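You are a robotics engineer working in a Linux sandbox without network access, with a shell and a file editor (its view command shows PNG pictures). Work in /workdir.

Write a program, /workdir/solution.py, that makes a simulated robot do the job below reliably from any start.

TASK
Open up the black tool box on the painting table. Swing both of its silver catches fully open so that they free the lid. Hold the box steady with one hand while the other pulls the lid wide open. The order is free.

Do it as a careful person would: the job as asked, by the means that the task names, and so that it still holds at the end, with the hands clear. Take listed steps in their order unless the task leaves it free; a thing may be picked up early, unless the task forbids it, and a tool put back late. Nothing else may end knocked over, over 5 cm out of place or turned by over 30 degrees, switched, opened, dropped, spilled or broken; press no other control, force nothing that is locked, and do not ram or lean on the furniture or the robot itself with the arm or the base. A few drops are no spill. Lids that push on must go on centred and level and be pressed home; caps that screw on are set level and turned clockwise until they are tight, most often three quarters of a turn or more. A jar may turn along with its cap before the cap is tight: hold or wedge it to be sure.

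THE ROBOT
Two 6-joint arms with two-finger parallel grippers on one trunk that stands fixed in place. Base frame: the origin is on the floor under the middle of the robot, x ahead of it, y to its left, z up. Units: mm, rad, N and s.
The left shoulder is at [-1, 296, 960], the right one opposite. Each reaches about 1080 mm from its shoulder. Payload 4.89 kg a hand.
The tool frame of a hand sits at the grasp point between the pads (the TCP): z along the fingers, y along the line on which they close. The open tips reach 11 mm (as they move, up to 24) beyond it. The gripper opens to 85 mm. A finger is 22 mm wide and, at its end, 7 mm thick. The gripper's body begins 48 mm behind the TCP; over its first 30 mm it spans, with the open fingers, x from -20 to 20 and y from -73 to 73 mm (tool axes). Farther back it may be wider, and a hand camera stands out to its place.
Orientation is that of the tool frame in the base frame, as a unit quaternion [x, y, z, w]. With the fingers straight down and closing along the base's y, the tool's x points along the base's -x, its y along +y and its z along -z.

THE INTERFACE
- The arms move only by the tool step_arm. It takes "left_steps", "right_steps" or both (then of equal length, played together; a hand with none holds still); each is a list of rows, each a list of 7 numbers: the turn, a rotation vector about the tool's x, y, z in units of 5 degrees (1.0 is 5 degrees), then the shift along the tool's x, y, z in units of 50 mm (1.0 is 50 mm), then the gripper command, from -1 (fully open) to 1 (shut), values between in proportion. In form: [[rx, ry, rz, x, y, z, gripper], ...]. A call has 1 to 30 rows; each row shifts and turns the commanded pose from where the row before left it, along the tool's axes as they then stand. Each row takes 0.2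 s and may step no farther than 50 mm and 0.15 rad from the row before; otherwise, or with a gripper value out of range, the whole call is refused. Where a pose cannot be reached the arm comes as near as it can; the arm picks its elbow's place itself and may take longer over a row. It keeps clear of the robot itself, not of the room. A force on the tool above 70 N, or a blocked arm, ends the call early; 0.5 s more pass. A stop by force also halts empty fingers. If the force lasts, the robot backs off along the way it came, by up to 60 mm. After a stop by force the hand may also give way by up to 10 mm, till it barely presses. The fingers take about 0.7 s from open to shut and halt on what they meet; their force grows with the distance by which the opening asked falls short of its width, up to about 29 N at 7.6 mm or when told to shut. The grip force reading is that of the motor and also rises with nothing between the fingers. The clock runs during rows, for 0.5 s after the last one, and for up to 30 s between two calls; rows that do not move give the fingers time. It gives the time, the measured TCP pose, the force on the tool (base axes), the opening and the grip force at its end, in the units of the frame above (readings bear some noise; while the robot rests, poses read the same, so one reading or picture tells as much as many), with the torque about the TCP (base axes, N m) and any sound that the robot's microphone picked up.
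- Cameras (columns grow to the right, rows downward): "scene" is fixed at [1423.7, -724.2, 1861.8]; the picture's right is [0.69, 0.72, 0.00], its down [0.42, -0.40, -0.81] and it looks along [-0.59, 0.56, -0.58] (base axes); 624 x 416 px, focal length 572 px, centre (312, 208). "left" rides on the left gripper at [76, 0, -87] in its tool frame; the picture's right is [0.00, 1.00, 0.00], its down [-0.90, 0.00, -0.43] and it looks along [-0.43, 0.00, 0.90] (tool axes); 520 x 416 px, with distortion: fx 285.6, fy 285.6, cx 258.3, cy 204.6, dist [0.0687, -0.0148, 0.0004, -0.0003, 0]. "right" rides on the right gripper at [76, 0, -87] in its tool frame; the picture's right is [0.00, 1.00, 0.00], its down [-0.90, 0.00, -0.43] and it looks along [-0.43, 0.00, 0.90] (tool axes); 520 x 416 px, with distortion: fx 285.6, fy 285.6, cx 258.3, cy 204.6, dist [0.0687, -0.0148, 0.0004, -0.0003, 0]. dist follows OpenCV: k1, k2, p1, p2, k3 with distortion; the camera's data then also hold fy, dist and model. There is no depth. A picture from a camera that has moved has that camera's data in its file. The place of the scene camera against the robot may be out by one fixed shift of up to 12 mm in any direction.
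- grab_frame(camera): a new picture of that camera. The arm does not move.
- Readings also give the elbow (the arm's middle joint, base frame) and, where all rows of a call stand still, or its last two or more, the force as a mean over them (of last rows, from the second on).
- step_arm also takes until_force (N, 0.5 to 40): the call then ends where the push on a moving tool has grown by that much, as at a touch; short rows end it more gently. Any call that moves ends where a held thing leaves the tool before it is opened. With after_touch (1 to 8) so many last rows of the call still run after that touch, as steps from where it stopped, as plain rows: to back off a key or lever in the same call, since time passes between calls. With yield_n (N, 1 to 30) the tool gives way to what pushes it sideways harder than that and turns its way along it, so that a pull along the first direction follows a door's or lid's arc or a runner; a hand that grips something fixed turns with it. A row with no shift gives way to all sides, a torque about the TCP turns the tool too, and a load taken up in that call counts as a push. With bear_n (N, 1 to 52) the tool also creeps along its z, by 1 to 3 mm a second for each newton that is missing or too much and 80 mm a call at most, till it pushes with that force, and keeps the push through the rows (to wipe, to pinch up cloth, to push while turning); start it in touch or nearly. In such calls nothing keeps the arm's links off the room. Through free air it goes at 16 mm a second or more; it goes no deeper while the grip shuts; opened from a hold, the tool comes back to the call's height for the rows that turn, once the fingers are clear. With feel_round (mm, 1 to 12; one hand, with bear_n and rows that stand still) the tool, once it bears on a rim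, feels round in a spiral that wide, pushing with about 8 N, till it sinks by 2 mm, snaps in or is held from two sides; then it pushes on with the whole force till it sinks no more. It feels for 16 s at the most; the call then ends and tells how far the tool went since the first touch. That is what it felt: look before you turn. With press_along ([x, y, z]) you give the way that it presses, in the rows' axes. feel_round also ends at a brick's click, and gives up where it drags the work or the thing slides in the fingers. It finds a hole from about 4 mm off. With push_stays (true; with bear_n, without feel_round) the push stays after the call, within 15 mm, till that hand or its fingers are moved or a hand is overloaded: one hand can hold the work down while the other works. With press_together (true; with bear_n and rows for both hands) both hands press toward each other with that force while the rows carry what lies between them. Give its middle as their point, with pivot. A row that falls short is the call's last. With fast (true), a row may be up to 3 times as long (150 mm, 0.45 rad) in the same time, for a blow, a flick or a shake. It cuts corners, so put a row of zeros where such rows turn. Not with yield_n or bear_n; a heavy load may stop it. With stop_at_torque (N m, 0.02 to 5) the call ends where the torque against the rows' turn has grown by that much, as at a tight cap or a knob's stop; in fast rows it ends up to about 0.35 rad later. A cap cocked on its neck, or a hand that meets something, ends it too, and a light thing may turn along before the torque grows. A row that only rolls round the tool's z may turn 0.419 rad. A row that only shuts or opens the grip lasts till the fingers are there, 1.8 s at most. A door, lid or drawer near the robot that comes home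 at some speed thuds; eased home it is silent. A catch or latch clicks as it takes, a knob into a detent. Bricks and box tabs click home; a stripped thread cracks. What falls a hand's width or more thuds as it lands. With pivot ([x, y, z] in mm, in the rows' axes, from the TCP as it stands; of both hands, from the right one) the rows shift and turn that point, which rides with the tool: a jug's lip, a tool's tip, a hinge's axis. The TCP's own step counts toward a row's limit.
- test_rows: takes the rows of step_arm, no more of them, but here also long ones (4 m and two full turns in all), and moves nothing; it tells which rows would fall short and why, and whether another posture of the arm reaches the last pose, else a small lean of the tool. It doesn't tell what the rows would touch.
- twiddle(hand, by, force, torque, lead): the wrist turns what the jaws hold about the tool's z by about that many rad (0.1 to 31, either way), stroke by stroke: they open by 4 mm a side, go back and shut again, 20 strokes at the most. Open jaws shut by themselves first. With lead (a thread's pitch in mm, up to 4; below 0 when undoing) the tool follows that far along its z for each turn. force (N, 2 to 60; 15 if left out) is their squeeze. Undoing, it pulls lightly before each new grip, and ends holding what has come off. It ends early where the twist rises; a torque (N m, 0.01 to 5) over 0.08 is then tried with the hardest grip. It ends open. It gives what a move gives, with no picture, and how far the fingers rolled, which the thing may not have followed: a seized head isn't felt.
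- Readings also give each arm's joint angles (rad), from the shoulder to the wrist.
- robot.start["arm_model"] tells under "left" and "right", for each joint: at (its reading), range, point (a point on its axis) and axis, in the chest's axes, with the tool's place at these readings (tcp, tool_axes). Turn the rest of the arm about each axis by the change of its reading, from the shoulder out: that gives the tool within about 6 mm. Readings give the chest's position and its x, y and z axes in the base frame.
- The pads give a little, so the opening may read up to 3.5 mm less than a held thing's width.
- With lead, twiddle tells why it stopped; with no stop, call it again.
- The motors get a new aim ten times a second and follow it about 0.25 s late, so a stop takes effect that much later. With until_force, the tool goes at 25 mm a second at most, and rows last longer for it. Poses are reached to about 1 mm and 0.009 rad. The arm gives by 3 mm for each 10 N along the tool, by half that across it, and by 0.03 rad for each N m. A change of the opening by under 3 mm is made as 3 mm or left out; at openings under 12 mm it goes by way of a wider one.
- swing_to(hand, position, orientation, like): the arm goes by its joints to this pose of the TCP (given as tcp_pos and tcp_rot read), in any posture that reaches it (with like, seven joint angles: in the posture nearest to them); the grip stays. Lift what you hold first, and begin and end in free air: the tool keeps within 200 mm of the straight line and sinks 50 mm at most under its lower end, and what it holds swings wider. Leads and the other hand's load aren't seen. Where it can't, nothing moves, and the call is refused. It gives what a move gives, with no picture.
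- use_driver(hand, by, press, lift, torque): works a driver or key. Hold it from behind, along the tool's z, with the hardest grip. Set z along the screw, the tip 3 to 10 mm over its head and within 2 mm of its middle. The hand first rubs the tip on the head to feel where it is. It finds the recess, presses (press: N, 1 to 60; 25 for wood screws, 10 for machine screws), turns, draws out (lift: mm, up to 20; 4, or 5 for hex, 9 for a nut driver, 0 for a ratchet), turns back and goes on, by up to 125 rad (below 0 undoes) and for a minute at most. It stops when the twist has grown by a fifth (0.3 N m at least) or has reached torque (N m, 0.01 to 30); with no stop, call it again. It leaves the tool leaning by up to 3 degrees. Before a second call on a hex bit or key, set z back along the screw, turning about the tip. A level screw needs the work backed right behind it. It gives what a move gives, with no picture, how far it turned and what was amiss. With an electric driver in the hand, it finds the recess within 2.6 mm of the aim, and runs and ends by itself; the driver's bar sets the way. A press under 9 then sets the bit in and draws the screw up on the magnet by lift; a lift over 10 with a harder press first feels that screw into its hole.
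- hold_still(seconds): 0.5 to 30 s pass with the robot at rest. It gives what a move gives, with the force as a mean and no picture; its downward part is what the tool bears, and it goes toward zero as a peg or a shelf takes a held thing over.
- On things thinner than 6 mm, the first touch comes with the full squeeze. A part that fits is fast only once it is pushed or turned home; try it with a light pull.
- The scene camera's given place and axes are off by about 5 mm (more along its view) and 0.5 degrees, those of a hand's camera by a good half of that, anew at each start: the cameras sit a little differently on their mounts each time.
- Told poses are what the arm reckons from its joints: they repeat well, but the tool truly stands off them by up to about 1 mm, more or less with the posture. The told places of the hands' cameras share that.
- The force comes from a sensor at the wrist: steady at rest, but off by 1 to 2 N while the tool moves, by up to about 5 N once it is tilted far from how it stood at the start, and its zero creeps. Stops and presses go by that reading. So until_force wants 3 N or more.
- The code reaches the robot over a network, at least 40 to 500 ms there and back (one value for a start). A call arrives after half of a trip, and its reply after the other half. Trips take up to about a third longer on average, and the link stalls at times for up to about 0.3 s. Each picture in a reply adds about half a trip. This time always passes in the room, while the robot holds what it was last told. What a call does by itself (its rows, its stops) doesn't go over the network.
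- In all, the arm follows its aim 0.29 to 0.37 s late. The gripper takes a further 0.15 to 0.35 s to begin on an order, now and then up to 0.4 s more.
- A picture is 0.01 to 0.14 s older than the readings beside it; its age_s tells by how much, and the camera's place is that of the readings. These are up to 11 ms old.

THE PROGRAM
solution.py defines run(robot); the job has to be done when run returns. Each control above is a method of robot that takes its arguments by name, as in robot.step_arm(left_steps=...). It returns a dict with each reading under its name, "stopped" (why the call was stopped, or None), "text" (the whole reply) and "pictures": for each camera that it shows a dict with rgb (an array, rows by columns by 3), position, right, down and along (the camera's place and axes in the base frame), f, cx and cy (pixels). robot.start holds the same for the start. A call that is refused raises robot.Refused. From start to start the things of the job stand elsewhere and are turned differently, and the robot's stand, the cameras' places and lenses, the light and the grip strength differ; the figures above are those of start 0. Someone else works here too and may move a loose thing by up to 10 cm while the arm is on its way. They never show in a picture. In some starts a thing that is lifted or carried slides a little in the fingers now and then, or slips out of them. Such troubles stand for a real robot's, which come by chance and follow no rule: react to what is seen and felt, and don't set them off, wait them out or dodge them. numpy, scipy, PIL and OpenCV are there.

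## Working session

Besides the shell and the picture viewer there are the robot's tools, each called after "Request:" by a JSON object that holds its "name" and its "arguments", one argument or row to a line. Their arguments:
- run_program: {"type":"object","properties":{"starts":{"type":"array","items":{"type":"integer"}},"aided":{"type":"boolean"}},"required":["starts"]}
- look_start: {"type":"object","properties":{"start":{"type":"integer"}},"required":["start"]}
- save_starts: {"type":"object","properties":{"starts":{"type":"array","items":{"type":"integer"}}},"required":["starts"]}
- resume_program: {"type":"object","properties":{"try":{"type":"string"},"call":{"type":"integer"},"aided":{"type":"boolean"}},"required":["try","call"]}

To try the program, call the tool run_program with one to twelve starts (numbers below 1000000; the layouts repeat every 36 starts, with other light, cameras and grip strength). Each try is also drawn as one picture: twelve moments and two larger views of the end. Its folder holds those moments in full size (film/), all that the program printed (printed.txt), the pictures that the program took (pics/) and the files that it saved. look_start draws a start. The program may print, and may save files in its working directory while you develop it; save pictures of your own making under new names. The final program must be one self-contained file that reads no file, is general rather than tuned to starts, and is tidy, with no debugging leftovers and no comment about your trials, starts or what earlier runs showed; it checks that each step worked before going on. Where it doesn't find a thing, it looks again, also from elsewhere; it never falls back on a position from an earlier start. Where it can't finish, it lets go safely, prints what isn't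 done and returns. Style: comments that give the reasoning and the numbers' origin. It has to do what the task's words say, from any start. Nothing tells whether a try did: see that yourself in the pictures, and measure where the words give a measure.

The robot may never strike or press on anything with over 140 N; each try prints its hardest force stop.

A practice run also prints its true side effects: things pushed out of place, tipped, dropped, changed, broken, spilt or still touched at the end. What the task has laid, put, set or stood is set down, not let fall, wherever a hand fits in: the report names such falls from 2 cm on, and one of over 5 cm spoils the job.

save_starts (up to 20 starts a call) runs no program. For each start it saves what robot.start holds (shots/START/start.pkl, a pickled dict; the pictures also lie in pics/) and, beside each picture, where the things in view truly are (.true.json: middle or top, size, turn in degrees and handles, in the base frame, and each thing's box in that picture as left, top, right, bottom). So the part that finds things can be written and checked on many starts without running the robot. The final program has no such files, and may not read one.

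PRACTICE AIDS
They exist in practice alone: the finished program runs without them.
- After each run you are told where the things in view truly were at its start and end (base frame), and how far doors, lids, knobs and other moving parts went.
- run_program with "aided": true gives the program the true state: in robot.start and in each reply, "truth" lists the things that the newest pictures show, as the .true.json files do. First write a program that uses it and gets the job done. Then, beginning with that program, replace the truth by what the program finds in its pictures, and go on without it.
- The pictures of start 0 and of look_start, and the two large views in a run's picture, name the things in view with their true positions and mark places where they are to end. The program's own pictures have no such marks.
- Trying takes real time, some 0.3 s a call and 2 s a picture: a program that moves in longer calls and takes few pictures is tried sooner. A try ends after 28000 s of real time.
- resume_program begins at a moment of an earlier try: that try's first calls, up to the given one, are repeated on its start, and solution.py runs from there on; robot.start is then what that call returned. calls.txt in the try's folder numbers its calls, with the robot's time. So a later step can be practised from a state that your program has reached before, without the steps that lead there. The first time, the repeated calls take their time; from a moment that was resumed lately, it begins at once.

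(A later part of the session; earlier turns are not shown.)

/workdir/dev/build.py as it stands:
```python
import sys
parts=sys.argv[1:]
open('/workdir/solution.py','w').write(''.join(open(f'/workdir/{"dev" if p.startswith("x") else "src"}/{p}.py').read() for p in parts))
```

Request:
{"name": "run_program", "arguments": {
  "starts": [179,169,178,172,168,146,153,171],
  "aided": true
}}

```text
start 179: the program ran to its end; ended at 417 s after 159 calls; force stops 0; side effects: none; picture: runs/030_start179/film.png
truly, at the start (base frame, mm): left tool box catch middle [757.0, 362.0, 1046.0], turned to 0.0 degrees (shut 0.0, open 70.0); right tool box catch middle [576.0, 178.0, 1046.0], turned to 0.0 degrees (shut 0.0, open 70.0); tool box middle [747.0, 191.0, 961.0], turned -134.0 degrees; tool box lid middle [745.0, 193.0, 1086.0], turned to -0.0 degrees (shut 0.0, open 105.0)
truly, at the end (base frame, mm): left tool box catch middle [696.0, 382.0, 1014.0], turned to 70.0 degrees (shut 0.0, open 70.0); right tool box catch middle [532.0, 183.0, 1014.0], turned to 70.0 degrees (shut 0.0, open 70.0); tool box middle [725.0, 192.0, 962.0], turned -129.0 degrees; tool box lid middle [860.0, 81.0, 1139.0], turned to 105.0 degrees (shut 0.0, open 105.0)
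truly, parts that move: left tool box catch turns from 0 (shut) to 70 (open) degrees: 0 at the start, 0 to 70 on the way, 70 at the end; right tool box catch turns from 0 (shut) to 70 (open) degrees: 0 at the start, 0 to 70 on the way, 70 at the end; tool box lid turns from 0 (shut) to 105 (open) degrees: -0 at the start, -0 to 105 on the way, 105 at the end
> survey 56.8  [747.5 191.6  45.7] 69/76/0 94/100/0 26/26/0 98/126/0 105/136/0 105/105/0 101/111/0 
> follow 70.8 True [-0.3 -0.2  0. ] 118/166/0 
> follow 77.9 True [ 0.1  0.1 -0. ] 82/107/0 
> follow 135.3 True [ 0.1  0.  -0. ] 87/108/0 
> follow 142.4 True [0. 0. 0.] 57/76/0 
> follow 205.5 True [-0.5 -0.4 -0. ] 126/142/0 
*** fault lipback
  ! 246.4 ["stopped in row 6 (left hand): the force on the tool changed by as much as was asked; the commanded pose now lies on the row's line, as far along as th"]
   trace left 36 {'loaded': True, 'until_force': 20.0} False F [-0.2 -1.7  6.8] w 80.4 [ 740.  206.  962. -130.    0.] 8.3
   trace left 4 {'loaded': False} True F [-1.1 -0.6  6.3] w 80.4 [ 740.  206.  962. -130.    0.] 8.3
   trace left 1 {'step': 10} True F [-1.6 -2.8  0.1] w 83.6 [ 740.  206.  962. -130.    0.] 8.3
> see_lid 251.0  [-0. -0.  0.] 56/109/1 54/115/3 58/123/3 53/132/4 55/139/3 53/141/4 39/355/88 9
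   trace left 5 {'step': 48} True F [-1.9 -2.8 -0.5] w 83.6 [ 740.  206.  962. -130.    0.] 8.3
  ! 258.9 ["stopped in row 10 (left hand): the force on the tool changed by as much as was asked; the commanded pose now lies on the row's line, as far along as t"]
   trace left 1 {'step': 5, 'until_force': 8.0} False F [-2.1 -2.8  0.6] w 83.6 [ 743.  203.  962. -131.    0.] 8.3
Setback: the left hand met something on its way to the lip
   trace right 2 {'step': 8} True F [4.1 5.3 5.7] w 0.0 [ 733.  197.  962. -131.    0.] 8.4
   trace right 1 {'step': 8} True F [0.4 2.4 1.7] w 0.0 [ 724.  190.  962. -130.    0.] 8.4
   trace left 4 {'loaded': False} True F [-1.3 -2.1 -2.5] w 84.0 [ 724.  190.  962. -130.    0.] 8.4
   trace left 1 {'step': 10} True F [-1.7 -2.1  0.3] w 83.6 [ 724.  190.  962. -130.    0.] -0.0
> see_lid 268.3  [-0. -0.  0.] 105/122/0 58/377/80 0.0
   trace right 48 {'step': 48} True F [-0.6  0.4  0.2] w 0.0 [ 724.  190.  962. -130.    0.] -0.0
   trace left 32 {'step': 48} True F [ 0.2 -0.4 -0.8] w 83.6 [ 724.  190.  962. -130.    0.] -0.0
> survey 334.3  [724.6 190.4  49.9] 63/63/0 82/88/0 28/29/0 107/107/0 114/127/0 90/99/0 93/97/0 
> follow 353.2 True [ 0.  -0.4 -0. ] 105/116/0 
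> see_lid 415.2  [0. 0. 0.] 71/161/42 293/314/0 105.0
The catches and the lid are open.

start 169: the program ran to its end; ended at 283 s after 119 calls; force stops 0; side effects: none; picture: runs/030_start169/film.png
truly, at the start (base frame, mm): left tool box catch middle [629.0, 249.0, 1046.0], turned to 0.0 degrees (shut 0.0, open 70.0); right tool box catch middle [883.0, 205.0, 1046.0], turned to 0.0 degrees (shut 0.0, open 70.0); tool box middle [775.0, 338.0, 961.0], turned -10.0 degrees; tool box lid middle [775.0, 335.0, 1086.0], turned to -0.0 degrees (shut 0.0, open 105.0)
truly, at the end (base frame, mm): left tool box catch middle [624.0, 219.0, 1014.0], turned to 70.0 degrees (shut 0.0, open 70.0); right tool box catch middle [878.0, 176.0, 1014.0], turned to 70.0 degrees (shut 0.0, open 70.0); tool box middle [775.0, 339.0, 962.0], turned -10.0 degrees; tool box lid middle [804.0, 511.0, 1139.0], turned to 105.0 degrees (shut 0.0, open 105.0)
truly, parts that move: left tool box catch turns from 0 (shut) to 70 (open) degrees: 0 at the start, 0 to 70 on the way, 70 at the end; right tool box catch turns from 0 (shut) to 70 (open) degrees: 0 at the start, 0 to 70 on the way, 70 at the end; tool box lid turns from 0 (shut) to 105 (open) degrees: -0 at the start, -0 to 105 on the way, 105 at the end; hot-air gun switch turns from 0 (shut) to 50 (open) degrees: -0 at the start, -0 to -0 on the way, -0 at the end
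> survey 55.2  [774.5 338.4 170.4] 154/155/0 65/71/0 0/0/0 89/90/0 87/87/0 127/137/0 138/149/0 
> follow 64.9 True [-0.1  0.1 -0. ] 181/187/0 
> follow 71.5 True [ 0.2 -0.1  0.1] 137/139/0 
> follow 125.4 True [-0.1  0.2 -0. ] 189/209/0 
> follow 131.9 True [ 0.3  0.1 -0. ] 143/146/0 
> follow 190.4 True [ 0.3 -0.1  0. ] 171/176/0 
*** fault slip40
   trace left 31 {'loaded': True} True F [0.1 1.7 0.4] w 0.0 [775. 338. 962. -10.   0.] 6.9
   trace left 4 {'loaded': False} True F [-0.4  1.7  0.5] w 46.3 [775. 338. 962. -10.   0.] 6.9
   trace left 1 {'step': 10} True F [ 0.   1.1 -0.4] w 46.3 [775. 338. 962. -10.   0.] 6.9
> see_lid 227.4  [-0.  0.  0.] 142/246/3 114/249/6 101/250/8 105/249/10 108/268/10 105/269/12 77/331/69 6
   trace left 23 {'step': 48} True F [0.1 0.9 0.8] w 46.3 [775. 338. 962. -10.   0.] 6.9
   trace left 1 {'step': 5, 'until_force': 8.0} True F [0.3 0.6 0.7] w 46.3 [775. 338. 962. -10.   0.] 6.9
   trace left 1 {'step': 2, 'loaded': True} True F [-0.4  1.   0.4] w 46.3 [775. 338. 962. -10.   0.] 6.9
   trace left 4 {'loaded': True} True F [-0.1  5.8  1.7] w 22.1 [775. 338. 962. -10.   0.] 6.9
   trace left 26 {'loaded': True} True F [-3.7  0.1 -6.8] w 22.1 [775. 339. 962. -10.   0.] 59.6
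   trace left 23 {'loaded': True} True F [-4.5  2.8 -1.3] w 22.1 [775. 339. 962. -10.   0.] 104.0
   trace left 4 {'loaded': False} True F [ 0.   2.7 -0.3] w 46.8 [775. 339. 962. -10.   0.] 105.0
   trace left 1 {'step': 10} True F [-0.7  2.  -0.9] w 46.8 [775. 339. 962. -10.   0.] 105.0
   trace right 2 {'step': 10} True F [-0.6 -0.6 -2. ] w 0.0 [775. 339. 962. -10.   0.] 105.0
   trace right 37 {'step': 48} True F [-0.2  0.   0.3] w 0.0 [775. 339. 962. -10.   0.] 105.0
   trace left 33 {'step': 48} True F [0.2 0.6 0.1] w 46.8 [775. 339. 962. -10.   0.] 105.0
> see_lid 281.4  [-0.  0.  0.] 122/214/26 322/391/0 105.0
The catches and the lid are open.

start 178: the program ran to its end; ended at 269 s after 110 calls; force stops 0; side effects: none; picture: runs/030_start178/film.png
truly, at the start (base frame, mm): left tool box catch middle [654.0, 64.0, 1046.0], turned to 0.0 degrees (shut 0.0, open 70.0); right tool box catch middle [905.0, 122.0, 1046.0], turned to 0.0 degrees (shut 0.0, open 70.0); tool box middle [754.0, 203.0, 961.0], turned 13.0 degrees; tool box lid middle [755.0, 200.0, 1086.0], turned to -0.0 degrees (shut 0.0, open 105.0)
truly, at the end (base frame, mm): left tool box catch middle [661.0, 36.0, 1014.0], turned to 70.0 degrees (shut 0.0, open 70.0); right tool box catch middle [912.0, 96.0, 1014.0], turned to 70.0 degrees (shut 0.0, open 70.0); tool box middle [754.0, 206.0, 962.0], turned 13.0 degrees; tool box lid middle [713.0, 376.0, 1139.0], turned to 105.0 degrees (shut 0.0, open 105.0)
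truly, parts that move: left tool box catch turns from 0 (shut) to 70 (open) degrees: 0 at the start, 0 to 70 on the way, 70 at the end; right tool box catch turns from 0 (shut) to 70 (open) degrees: 0 at the start, 0 to 70 on the way, 70 at the end; tool box lid turns from 0 (shut) to 105 (open) degrees: -0 at the start, -0 to 105 on the way, 105 at the end
> survey 55.2  [ 752.2  202.7 -166.8] 163/163/0 79/100/0 30/31/0 71/75/0 72/77/0 83/87/0 67/70/0 
> follow 67.4 True [-0.7  0.3 -0.1] 190/200/0 
> follow 73.8 True [-0.1  0.2 -0. ] 167/177/0 
> follow 131.9 True [ 0.2 -0.5  0. ] 187/214/0 
> follow 138.3 True [-0.1  0.2  0.1] 145/165/0 
> follow 198.6 True [-0.1 -0.1 -0.1] 203/220/0 
*** fault slip85
   trace left 35 {'loaded': True} True F [ 1.9 -1.5  0.5] w 0.0 [754. 206. 962.  13.   0.] 105.0
   trace left 1 {} True F [ 1.7 -0.2  0.6] w 46.5 [754. 206. 962.  13.   0.] 105.0
   trace left 4 {'loaded': False} True F [ 1.5 -0.6  0.4] w 46.5 [754. 206. 962.  13.   0.] 105.0
   trace left 1 {'step': 10} True F [ 1.6 -0.7  0.5] w 46.5 [754. 206. 962.  13.   0.] 105.0
> see_lid 242.6  [ 0. -0.  0.] 46/252/22 47/251/22 50/254/23 75/267/21 84/286/22 87/287/23 300/356/0 105.0
   trace right 2 {'step': 10} True F [ 0.4 -0.7  0. ] w 0.0 [754. 206. 962.  13.   0.] 105.0
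   trace right 40 {'step': 48} True F [-0.6 -0.9  0.8] w 0.0 [754. 206. 962.  13.   0.] 105.0
   trace left 33 {'step': 48} True F [ 0.7 -0.1 -0.1] w 46.5 [754. 206. 962.  13.   0.] 105.0
> see_lid 268.0  [ 0. -0.  0.] 100/242/39 330/383/0 105.0
The catches and the lid are open.

start 172: the program ran to its end; ended at 264 s after 104 calls; force stops 0; side effects: none; picture: runs/030_start172/film.png
truly, at the start (base frame, mm): left tool box catch middle [703.0, -51.0, 1046.0], turned to 0.0 degrees (shut 0.0, open 70.0); right tool box catch middle [727.0, -307.0, 1046.0], turned to 0.0 degrees (shut 0.0, open 70.0); tool box middle [827.0, -168.0, 961.0], turned -85.0 degrees; tool box lid middle [824.0, -168.0, 1086.0], turned to -0.0 degrees (shut 0.0, open 105.0)
truly, at the end (base frame, mm): left tool box catch middle [674.0, -46.0, 1014.0], turned to 70.0 degrees (shut 0.0, open 70.0); right tool box catch middle [684.0, -304.0, 1014.0], turned to 70.0 degrees (shut 0.0, open 70.0); tool box middle [822.0, -170.0, 962.0], turned -88.0 degrees; tool box lid middle [997.0, -163.0, 1139.0], turned to 105.0 degrees (shut 0.0, open 105.0)
truly, parts that move: left tool box catch turns from 0 (shut) to 70 (open) degrees: 0 at the start, 0 to 70 on the way, 70 at the end; right tool box catch turns from 0 (shut) to 70 (open) degrees: 0 at the start, 0 to 70 on the way, 70 at the end; tool box lid turns from 0 (shut) to 105 (open) degrees: -0 at the start, -0 to 105 on the way, 105 at the end
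> survey 55.4  [ 827.1 -167.9   95.5] 158/167/0 36/37/0 80/80/0 102/114/0 106/118/0 122/144/0 128/147/0 
> follow 72.4 True [-0.5  0.2 -0.2] 131/157/0 
> follow 78.9 True [0. 0. 0.] 77/93/0 
> follow 130.4 True [-0.1  0.   0. ] 160/181/0 
> follow 136.9 True [0.1 0.  0. ] 122/143/0 
> follow 199.0 True [-0.2 -0.2 -0. ] 226/251/0 
*** fault slip40
  ! 230.3 ['the right forearm leant on something, up to 31 N']
   trace right 36 {'loaded': True} True F [ 4.3 -4.  -0.5] w 14.3 [ 792. -186.  962.  -97.    0.] 55.1
  ! 236.2 ['the right forearm leant on something, up to 33 N', 'hardest press of base, trunk or arm so far: 32 N']
   trace right 23 {'loaded': True} True F [-3.8 -4.9 -1.8] w 11.5 [ 822. -170.  962.  -88.    0.] 102.3
  ! 239.3 ['hardest press of base, trunk or arm so far: 32 N']
   trace right 4 {'loaded': False} True F [-1.  -2.1 -0.6] w 40.0 [ 822. -170.  962.  -88.    0.] 105.0
  ! 241.9 ['hardest press of base, trunk or arm so far: 32 N']
   trace right 1 {'step': 10} True F [-0.8 -2.  -1. ] w 40.0 [ 822. -170.  962.  -88.    0.] 105.0
  ! 245.0 ['hardest press of base, trunk or arm so far: 32 N']
   trace left 2 {'step': 10} True F [1.8 0.  3.3] w 0.0 [ 822. -170.  962.  -88.    0.] 105.0
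  ! 254.8 ['hardest press of base, trunk or arm so far: 32 N']
   trace left 40 {'step': 48} True F [0.  0.2 0.9] w 0.0 [ 822. -170.  962.  -88.    0.] 105.0
  ! 263.0 ['hardest press of base, trunk or arm so far: 32 N']
   trace right 32 {'step': 48} True F [-0.2  0.2  0.4] w 40.0 [ 822. -170.  962.  -88.    0.] 105.0
> see_lid 263.0  [0. 0. 0.] 155/272/32 323/409/0 105.0
The catches and the lid are open.

start 168: the program ran to its end; ended at 295 s after 118 calls; force stops 0; side effects: none; picture: runs/030_start168/film.png
truly, at the start (base frame, mm): left tool box catch middle [677.0, -37.0, 1046.0], turned to 0.0 degrees (shut 0.0, open 70.0); right tool box catch middle [866.0, -212.0, 1046.0], turned to 0.0 degrees (shut 0.0, open 70.0); tool box middle [848.0, -42.0, 961.0], turned -43.0 degrees; tool box lid middle [846.0, -45.0, 1086.0], turned to -0.0 degrees (shut 0.0, open 105.0)
truly, at the end (base frame, mm): left tool box catch middle [654.0, -60.0, 1014.0], turned to 70.0 degrees (shut 0.0, open 70.0); right tool box catch middle [837.0, -240.0, 1014.0], turned to 70.0 degrees (shut 0.0, open 70.0); tool box middle [846.0, -48.0, 962.0], turned -44.0 degrees; tool box lid middle [969.0, 77.0, 1139.0], turned to 105.0 degrees (shut 0.0, open 105.0)
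truly, parts that move: left tool box catch turns from 0 (shut) to 70 (open) degrees: 0 at the start, 0 to 70 on the way, 70 at the end; right tool box catch turns from 0 (shut) to 70 (open) degrees: 0 at the start, 0 to 70 on the way, 70 at the end; tool box lid turns from 0 (shut) to 105 (open) degrees: -0 at the start, -0 to 105 on the way, 105 at the end
> survey 53.2  [848.2 -42.5 137.1] 151/153/0 30/30/0 55/55/0 93/94/0 94/95/0 126/136/0 137/145/0 
> follow 64.8 True [0.4 0.  0. ] 174/185/0 
> follow 71.6 True [ 0.1 -0.  -0. ] 142/155/0 
> follow 127.2 True [0.2 0.2 0.1] 198/234/0 
> follow 134.0 True [ 0.1 -0.   0. ] 143/159/0 
> follow 196.9 True [-0.4 -0.1 -0. ] 204/237/0 
*** fault lipback
  ! 237.3 ["stopped in row 6 (right hand): the force on the tool changed by as much as was asked; the commanded pose now lies on the row's line, as far along as t"]
   trace right 36 {'loaded': True, 'until_force': 20.0} False F [ 1.  -2.3  3. ] w 82.0 [846. -50. 962. -45.   0.] 8.4
   trace right 4 {'loaded': False} True F [ 0.7 -3.5  6. ] w 83.5 [846. -50. 962. -45.   0.] 8.4
   trace right 1 {'step': 10} True F [ 1.  -1.8  1.4] w 83.2 [846. -50. 962. -45.   0.] 8.4
> see_lid 241.8  [ 0.  0. -0.] 142/282/0 141/283/2 125/278/4 112/280/5 123/317/5 120/321/7 102/456/96 8
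   trace right 5 {'step': 48} True F [ 0.5 -2.3  1.1] w 83.2 [846. -50. 962. -45.   0.] 8.4
   trace right 1 {'step': 5, 'until_force': 8.0} True F [ 0.7 -2.9  1.7] w 82.8 [846. -50. 962. -45.   0.] 8.4
   trace right 1 {'step': 3} True F [ 0.8 -3.3  1.3] w 82.8 [846. -50. 962. -45.   0.] 8.4
   trace right 31 {'loaded': True} True F [ 2.4 -6.   9.2] w 14.5 [845. -51. 962. -45.   0.] 57.3
   trace right 23 {'loaded': True} True F [ 3.4 -7.7  6.6] w 10.5 [846. -48. 962. -44.   0.] 99.0
   trace right 4 {'loaded': False} True F [ 0.8 -3.3  1.3] w 40.0 [846. -48. 962. -44.   0.] 105.0
   trace right 1 {'step': 10} True F [ 0.9 -3.2  2.3] w 40.0 [846. -48. 962. -44.   0.] 105.0
   trace left 2 {'step': 10} True F [-0.8 -2.1 -1.1] w 0.0 [846. -48. 962. -44.   0.] 105.0
   trace right 31 {'step': 48} True F [ 0.2  0.  -0.8] w 40.0 [846. -48. 962. -44.   0.] 105.0
   trace left 40 {'step': 48} True F [ 0.6 -0.8  0.2] w 0.0 [846. -48. 962. -44.   0.] 105.0
> see_lid 294.0  [ 0.  0. -0.] 136/241/26 339/379/0 105.0
The catches and the lid are open.

start 146: the program ran to its end; ended at 390 s after 151 calls; force stops 0; side effects: none; picture: runs/030_start146/film.png
truly, at the start (base frame, mm): left tool box catch middle [966.0, -40.0, 1046.0], turned to 0.0 degrees (shut 0.0, open 70.0); right tool box catch middle [792.0, 150.0, 1046.0], turned to 0.0 degrees (shut 0.0, open 70.0); tool box middle [796.0, -21.0, 961.0], turned 132.0 degrees; tool box lid middle [798.0, -19.0, 1086.0], turned to -0.0 degrees (shut 0.0, open 105.0)
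truly, at the end (base frame, mm): left tool box catch middle [984.0, -22.0, 1014.0], turned to 70.0 degrees (shut 0.0, open 70.0); right tool box catch middle [811.0, 169.0, 1014.0], turned to 70.0 degrees (shut 0.0, open 70.0); tool box middle [791.0, -23.0, 962.0], turned 132.0 degrees; tool box lid middle [662.0, -141.0, 1139.0], turned to 105.0 degrees (shut 0.0, open 105.0)
truly, parts that move: left tool box catch turns from 0 (shut) to 70 (open) degrees: 0 at the start, 0 to 70 on the way, 70 at the end; right tool box catch turns from 0 (shut) to 70 (open) degrees: 0 at the start, 0 to 70 on the way, 70 at the end; tool box lid turns from 0 (shut) to 105 (open) degrees: -0 at the start, -0 to 105 on the way, 105 at the end
> survey 56.3  [793.2 -20.2 -47.5] 138/142/0 32/32/0 38/38/0 86/86/0 89/89/0 139/149/0 140/152/0 
> follow 70.4 True [-0.3  0.4  0.1] 193/218/0 
> follow 78.0 True [0.3 0.1 0. ] 156/164/0 
> follow 134.9 True [ 0.1  0.1 -0.1] 201/210/0 
> follow 156.2 True [ 1.9 -2.2 -0.2] 265/268/0 
> follow 173.8 True [0.1 0.1 0.1] 160/167/0 
> follow 181.6 True [ 0.6 -0.1 -0. ] 115/115/0 
> follow 238.3 True [-0.4 -0.2  0. ] 216/224/0 
> follow 261.4 True [-1.8 -1.8  0.1] 244/247/0 
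> follow 283.2 True [ 0.   0.1 -0.1] 197/206/0 
*** fault slip40
   trace right 30 {'loaded': True} True F [ 1.3 -0.6 -1. ] w 0.0 [791. -23. 962. 132.   0.] 7.2
   trace right 4 {'loaded': False} True F [ 1.1 -0.7 -1.2] w 46.4 [791. -23. 962. 132.   0.] 7.2
   trace right 1 {'step': 10} True F [ 1.5 -1.3 -1.2] w 46.4 [791. -23. 962. 132.   0.] 7.2
> see_lid 326.4  [0. 0. 0.] 94/213/7 83/211/9 77/209/11 87/209/12 64/210/13 82/209/14 51/291/74 7
   trace right 21 {'step': 48} True F [ 0.1 -1.1 -0.8] w 46.4 [791. -23. 962. 132.   0.] 7.2
   trace right 1 {'step': 5, 'until_force': 8.0} True F [ 0.5 -1.1 -0.6] w 46.4 [791. -23. 962. 132.   0.] 7.2
   trace right 1 {'step': 2, 'loaded': True} True F [ 0.5 -1.3 -0.6] w 46.4 [791. -23. 962. 132.   0.] 7.2
   trace right 4 {'loaded': True} True F [-2.3 -4.5 -0.4] w 22.0 [792. -23. 962. 132.   0.] 7.2
   trace right 26 {'loaded': True} True F [ 3.4  1.9 -4.1] w 22.0 [792. -23. 962. 132.   0.] 60.1
   trace right 23 {'loaded': True} True F [ 1.6 -2.9 -2.9] w 22.0 [791. -23. 962. 132.   0.] 103.9
   trace right 4 {'loaded': False} True F [ 1.2 -0.8 -1.2] w 45.6 [791. -23. 962. 132.   0.] 105.0
   trace right 1 {'step': 10} True F [ 1.  -0.6 -1.2] w 45.6 [791. -23. 962. 132.   0.] 105.0
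   trace left 2 {'step': 10} True F [ 0.6 -2.  -1. ] w 0.0 [791. -23. 962. 132.   0.] 105.0
   trace right 49 {'step': 48} True F [ 0.2  0.1 -0.3] w 45.6 [791. -23. 962. 132.   0.] 105.0
   trace left 36 {'step': 48} True F [1.3 0.3 0. ] w 0.0 [791. -23. 962. 132.   0.] 105.0
> see_lid 388.1  [0. 0. 0.] 165/240/35 318/370/0 105.0
The catches and the lid are open.

start 153: the program ran to its end; ended at 317 s after 109 calls; force stops 0; side effects: none; picture: runs/030_start153/film.png
truly, at the start (base frame, mm): left tool box catch middle [684.0, 279.0, 1046.0], turned to 0.0 degrees (shut 0.0, open 70.0); right tool box catch middle [861.0, 93.0, 1046.0], turned to 0.0 degrees (shut 0.0, open 70.0); tool box middle [854.0, 264.0, 961.0], turned -46.0 degrees; tool box lid middle [852.0, 262.0, 1086.0], turned to -0.0 degrees (shut 0.0, open 105.0)
truly, at the end (base frame, mm): left tool box catch middle [663.0, 258.0, 1014.0], turned to 70.0 degrees (shut 0.0, open 70.0); right tool box catch middle [844.0, 75.0, 1014.0], turned to 70.0 degrees (shut 0.0, open 70.0); tool box middle [855.0, 267.0, 962.0], turned -45.0 degrees; tool box lid middle [980.0, 390.0, 1139.0], turned to 105.0 degrees (shut 0.0, open 105.0)
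truly, parts that move: left tool box catch turns from 0 (shut) to 70 (open) degrees: 0 at the start, 0 to 70 on the way, 70 at the end; right tool box catch turns from 0 (shut) to 70 (open) degrees: 0 at the start, 0 to 70 on the way, 70 at the end; tool box lid turns from 0 (shut) to 105 (open) degrees: -0 at the start, -0 to 105 on the way, 105 at the end; hot-air gun switch turns from 0 (shut) to 50 (open) degrees: -0 at the start, -0 to -0 on the way, -0 at the end
> survey 61.2  [854.1 264.  133.6] 165/170/0 86/93/0 22/22/0 74/92/0 76/91/0 159/163/0 160/164/0 
> follow 73.3 True [-0.2  0.2  0. ] 155/183/0 
> follow 81.8 True [ 0.1  0.1 -0. ] 112/137/0 
> follow 145.9 True [ 0.5 -0.5 -0.1] 159/185/0 
> follow 154.2 True [-0.   0.1  0. ] 134/154/0 
> follow 226.8 True [ 0.  -0.4  0.1] 196/222/0 
*** fault slip85
   trace left 35 {'loaded': True} True F [-1.4  2.6 -0.2] w 0.0 [855. 267. 962. -45.   0.] 105.0
   trace left 10 {} True F [-1.7  2.1  0. ] w 39.9 [855. 267. 962. -45.   0.] 105.0
   trace left 4 {'loaded': False} True F [-1.5  2.   0.2] w 39.9 [855. 267. 962. -45.   0.] 105.0
   trace left 1 {'step': 10} True F [-1.5  2.9  0.1] w 39.9 [855. 267. 962. -45.   0.] 105.0
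> see_lid 279.8  [ 0. -0. -0.] 44/135/0 46/137/0 42/136/0 42/135/0 50/143/0 48/143/0 184/264/0 105.0
   trace right 2 {'step': 10} True F [ 4.3  3.2 -1.7] w 0.0 [855. 267. 962. -45.   0.] 105.0
   trace right 45 {'step': 48} True F [0.4 0.5 0.4] w 0.0 [855. 267. 962. -45.   0.] 105.0
   trace left 33 {'step': 48} True F [-0.5  0.   0.3] w 39.9 [855. 267. 962. -45.   0.] 105.0
> see_lid 314.6  [ 0. -0. -0.] 139/274/26 319/383/0 105.0
The catches and the lid are open.

start 171: the program ran to its end; ended at 352 s after 134 calls; force stops 0; side effects: none; picture: runs/030_start171/film.png
truly, at the start (base frame, mm): left tool box catch middle [723.0, -25.0, 1046.0], turned to 0.0 degrees (shut 0.0, open 70.0); right tool box catch middle [980.0, -6.0, 1046.0], turned to 0.0 degrees (shut 0.0, open 70.0); tool box middle [843.0, 97.0, 961.0], turned 4.0 degrees; tool box lid middle [843.0, 94.0, 1086.0], turned to -0.0 degrees (shut 0.0, open 105.0)
truly, at the end (base frame, mm): left tool box catch middle [727.0, -54.0, 1014.0], turned to 70.0 degrees (shut 0.0, open 70.0); right tool box catch middle [983.0, -32.0, 1014.0], turned to 70.0 degrees (shut 0.0, open 70.0); tool box middle [842.0, 100.0, 962.0], turned 5.0 degrees; tool box lid middle [827.0, 274.0, 1139.0], turned to 105.0 degrees (shut 0.0, open 105.0)
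truly, parts that move: left tool box catch turns from 0 (shut) to 70 (open) degrees: 0 at the start, 0 to 70 on the way, 70 at the end; right tool box catch turns from 0 (shut) to 70 (open) degrees: 0 at the start, 0 to 70 on the way, 70 at the end; tool box lid turns from 0 (shut) to 105 (open) degrees: -0 at the start, -0 to 105 on the way, 105 at the end; hot-air gun switch turns from 0 (shut) to 50 (open) degrees: -0 at the start, -0 to -0 on the way, -0 at the end
> survey 53.5  [ 842.6   97.5 -175.6] 151/165/0 43/43/0 40/41/0 55/57/0 59/62/0 78/85/0 71/80/0 
> follow 68.2 True [-0.3  1.   0.1] 167/189/0 
> follow 74.6 True [-0.1 -0.3 -0. ] 101/124/0 
> follow 134.7 True [ 0.2 -0.5 -0.1] 148/184/0 
> follow 141.0 True [-0.1  0.1  0. ] 120/141/0 
> follow 202.7 True [ 0.3  0.2 -0. ] 187/222/0 
*** fault handlemiss
  ! 206.8 ["stopped in row 12 (left hand): the force on the tool changed by as much as was asked; the commanded pose now lies on the row's line, as far along as t"]
   trace left 1 {'step': 5, 'until_force': 8.0} False F [-0.3  2.6  0.6] w 46.0 [843.  97. 962.   4.   0.] -0.0
Setback: the left hand met something on its way to the handle
   trace left 4 {'loaded': False} True F [-0.6  2.5  0.3] w 46.0 [843.  97. 962.   4.   0.] -0.0
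   trace left 1 {'step': 10} True F [-1.   1.9 -0.9] w 46.0 [843.  97. 962.   4.   0.] -0.0
> see_lid 210.8  [ 0.  0. -0.] 199/234/0 99/410/46 0.0
   trace right 43 {'step': 48} True F [ 0.2  0.6 -0.6] w 0.0 [843.  97. 962.   4.   0.] -0.0
   trace left 24 {'step': 48} True F [-0.3  0.3 -0.2] w 46.0 [843.  97. 962.   4.   0.] -0.0
> survey 272.3  [ 842.7   97.3 -175.6] 146/161/0 53/53/0 40/41/0 86/107/0 88/93/0 118/126/0 108/115/0 
> follow 288.4 True [0.  0.2 0. ] 191/226/0 
> see_lid 351.1  [ 0. -0.  0.] 141/254/17 322/376/0 105.0
The catches and the lid are open.
```

```bash
cd /workdir && grep -l "leant" runs/*/printed.txt; grep -H "leant" runs/*/printed.txt | cut -c1-200 | head -20; ls runs/030_start172/film; sed -n 82,92p runs/030_start172/calls.txt
```

```text
runs/016_start29/printed.txt
runs/030_start172/printed.txt
runs/016_start29/printed.txt:  r pinch [-14.4   2.  344.8] F [-6.7 -2.8 -0.1] w 13.2 ['the right forearm leant on something, up to 23 N']
runs/016_start29/printed.txt:  r 80 [-14.2 -63.7 372.2] F [0.8 0.9 7.8] w 11.5 ['the right forearm leant on something, up to 22 N']
runs/016_start29/printed.txt:  l  [194.9 103.5 174.8] F [ 0.7  2.3 16.1] w 0.0 ['the right forearm leant on something, up to 22 N']
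runs/030_start172/printed.txt:  ! 230.3 ['the right forearm leant on something, up to 31 N']
runs/030_start172/printed.txt:  ! 236.2 ['the right forearm leant on something, up to 33 N', 'hardest press of base, trunk or arm so far: 32 N']
00_0s.png
01_24s.png
02_50s.png
03_73s.png
04_85s.png
05_116s.png
06_137s.png
07_174s.png
08_199s.png
09_236s.png
10_245s.png
11_264s.png
82 216.7 s step_arm
83 218.2 s step_arm
84 221.0 s step_arm
85 228.2 s step_arm
86 230.3 s step_arm
87 230.5 s grab_frame
88 236.2 s step_arm
89 236.3 s grab_frame
90 239.3 s step_arm
91 239.5 s grab_frame
92 241.9 s step_arm
```

View /workdir/runs/030_start172/film.png

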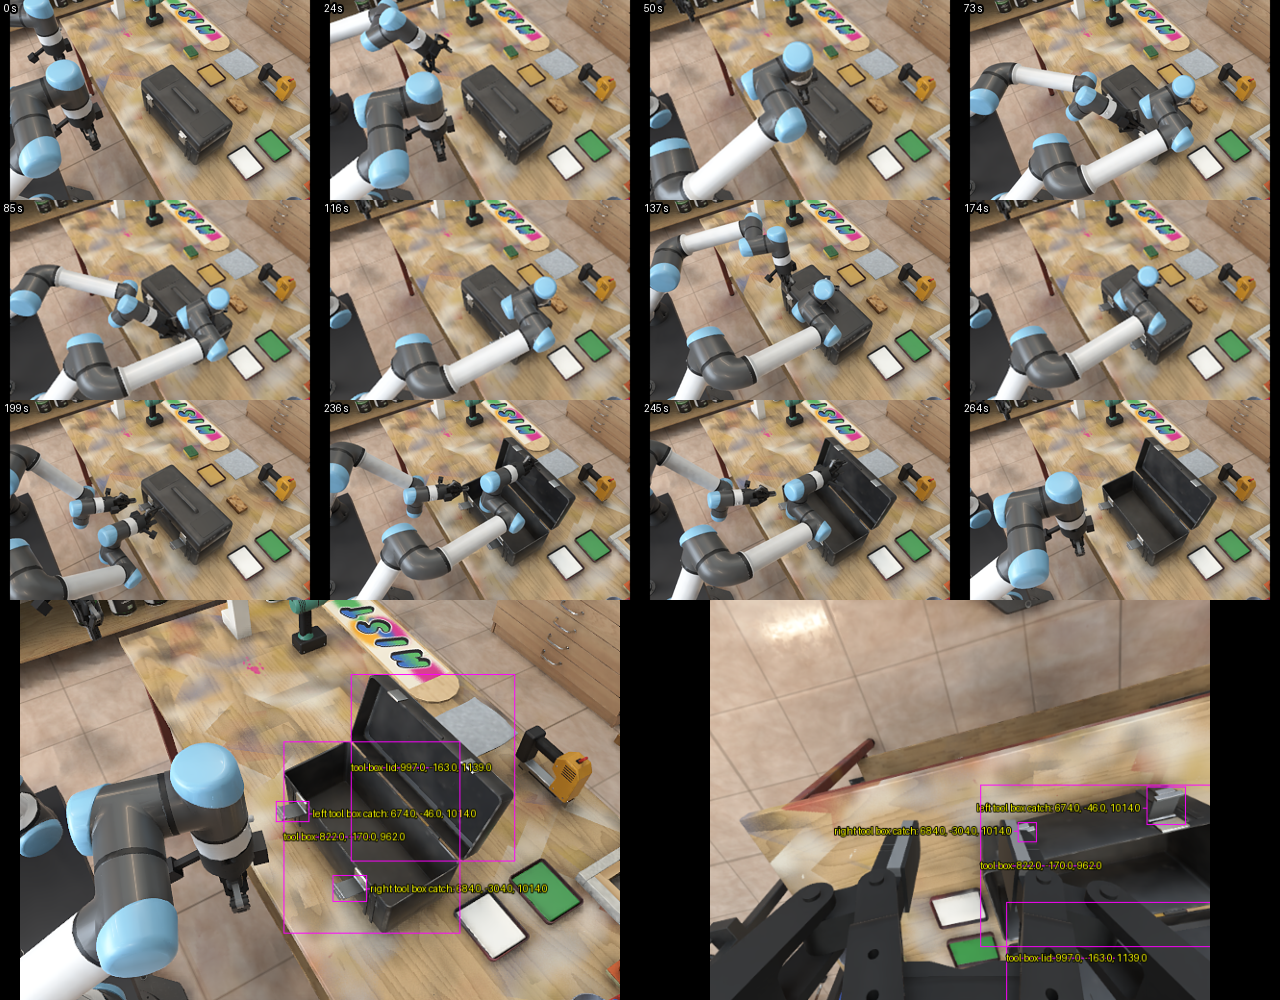

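```bash
cd /workdir && cat dev/reach.py dev/vis.py && python3 dev/build.py 0_head a_model b_moves c_plan d_arms e_views e_look e_eyes f_job && cp solution.py /tmp/before_tidy.py && rm -rf src_v4 && cp -r src src_v4 && awk 'length>110{print FILENAME": "FNR": "length}' src/*.py | wc -l
```

```text
import sys; sys.path.insert(0,'/workdir/dev')
from util import *
load('0_head','a_model','b_moves','c_plan','d_arms','e_views')
P=Planner()
for s in map(int,sys.argv[1:]):
    t=time.time(); home=box_frame(*layout(s)); sc=Scene(home)
    c=[P.catch(i,sc) for i in (0,1)]; l=P.lid(home); rest=P.resting_place(home); lr=P.lid(rest)
    x=''
    if not all(c):
        b=P.place_for_catches(sc,rest); x='NOPLACE' if b is None else f'slide {(b-home)[:2,3]}'
    f=lambda p: '-' if not p else f'{p.merit:.1f}'
    print(s,np.array(layout(s)),'catch',*map(f,c),'lid',f(l),'rest',(rest-home)[:2,3],round(offset(home,rest)[1]),f(lr),lr and (lr.worker.how if isinstance(lr.worker.how,LipLift) else 'H').__repr__()[:45],lr and lr.holder.how.spot[:2],x,[len(viewpoints(h,sc)) for h in HANDS],round(time.time()-t),flush=True)
import sys,os,glob,pickle; sys.path.insert(0,'/workdir/dev')
from util import *
from logs import read
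load('0_head','a_model','b_moves','c_plan','d_arms','e_views','e_look')
if os.path.exists('/workdir/src/e_eyes.py'): load('e_eyes')
RUNS=sorted(p.split('/')[-2] for p in glob.glob('/workdir/runs/02[46]_*/log.pkl'))
class FakeArms(Arms):
    def __init__(s,r): s.reading=r
def view(l): return View(l['camera'],l['pic'],FakeArms(l['reading']))
def tscene(l):
    s=[x or 0 for x in l['state']]
    return Scene(box_frame(*l['xyh']),s[2],(s[1],s[0]))
def pix(v,T,P):
    c=dict(v.picture); c.update(position=T[:3,3],right=T[:3,0],down=T[:3,1],along=T[:3,2])
    from cam import project
    return project(c,P)
def draw(v,T,scene,k=2,reach=6):
    im=cv2.resize((255*(v.picture['rgb']/255.)**.7).astype(np.uint8)[...,::-1],None,fx=k,fy=k,interpolation=cv2.INTER_CUBIC)
    P,N,o=v.edges(T,scene,reach)
    for p,x in zip(pix(v,T,P),o):
        cv2.circle(im,(int((p[0]*k-.5)*16),int((p[1]*k-.5)*16)),24,(0,255,0) if abs(x)<2.2 else (0,0,255) if np.isnan(x) else (255,0,255),-1,cv2.LINE_AA,4)
    return im
def err(a,b):
    d=np.linalg.inv(a)@b; return np.array([d[0,3],d[1,3],np.degrees(np.arctan2(d[1,0],d[0,0]))])
def groups(L):
    i=8
    while i<len(L):
        g=[L[i]];i+=1
        while i<len(L) and L[i]['camera']!='scene': g.append(L[i]); i+=1
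        yield g
30
```

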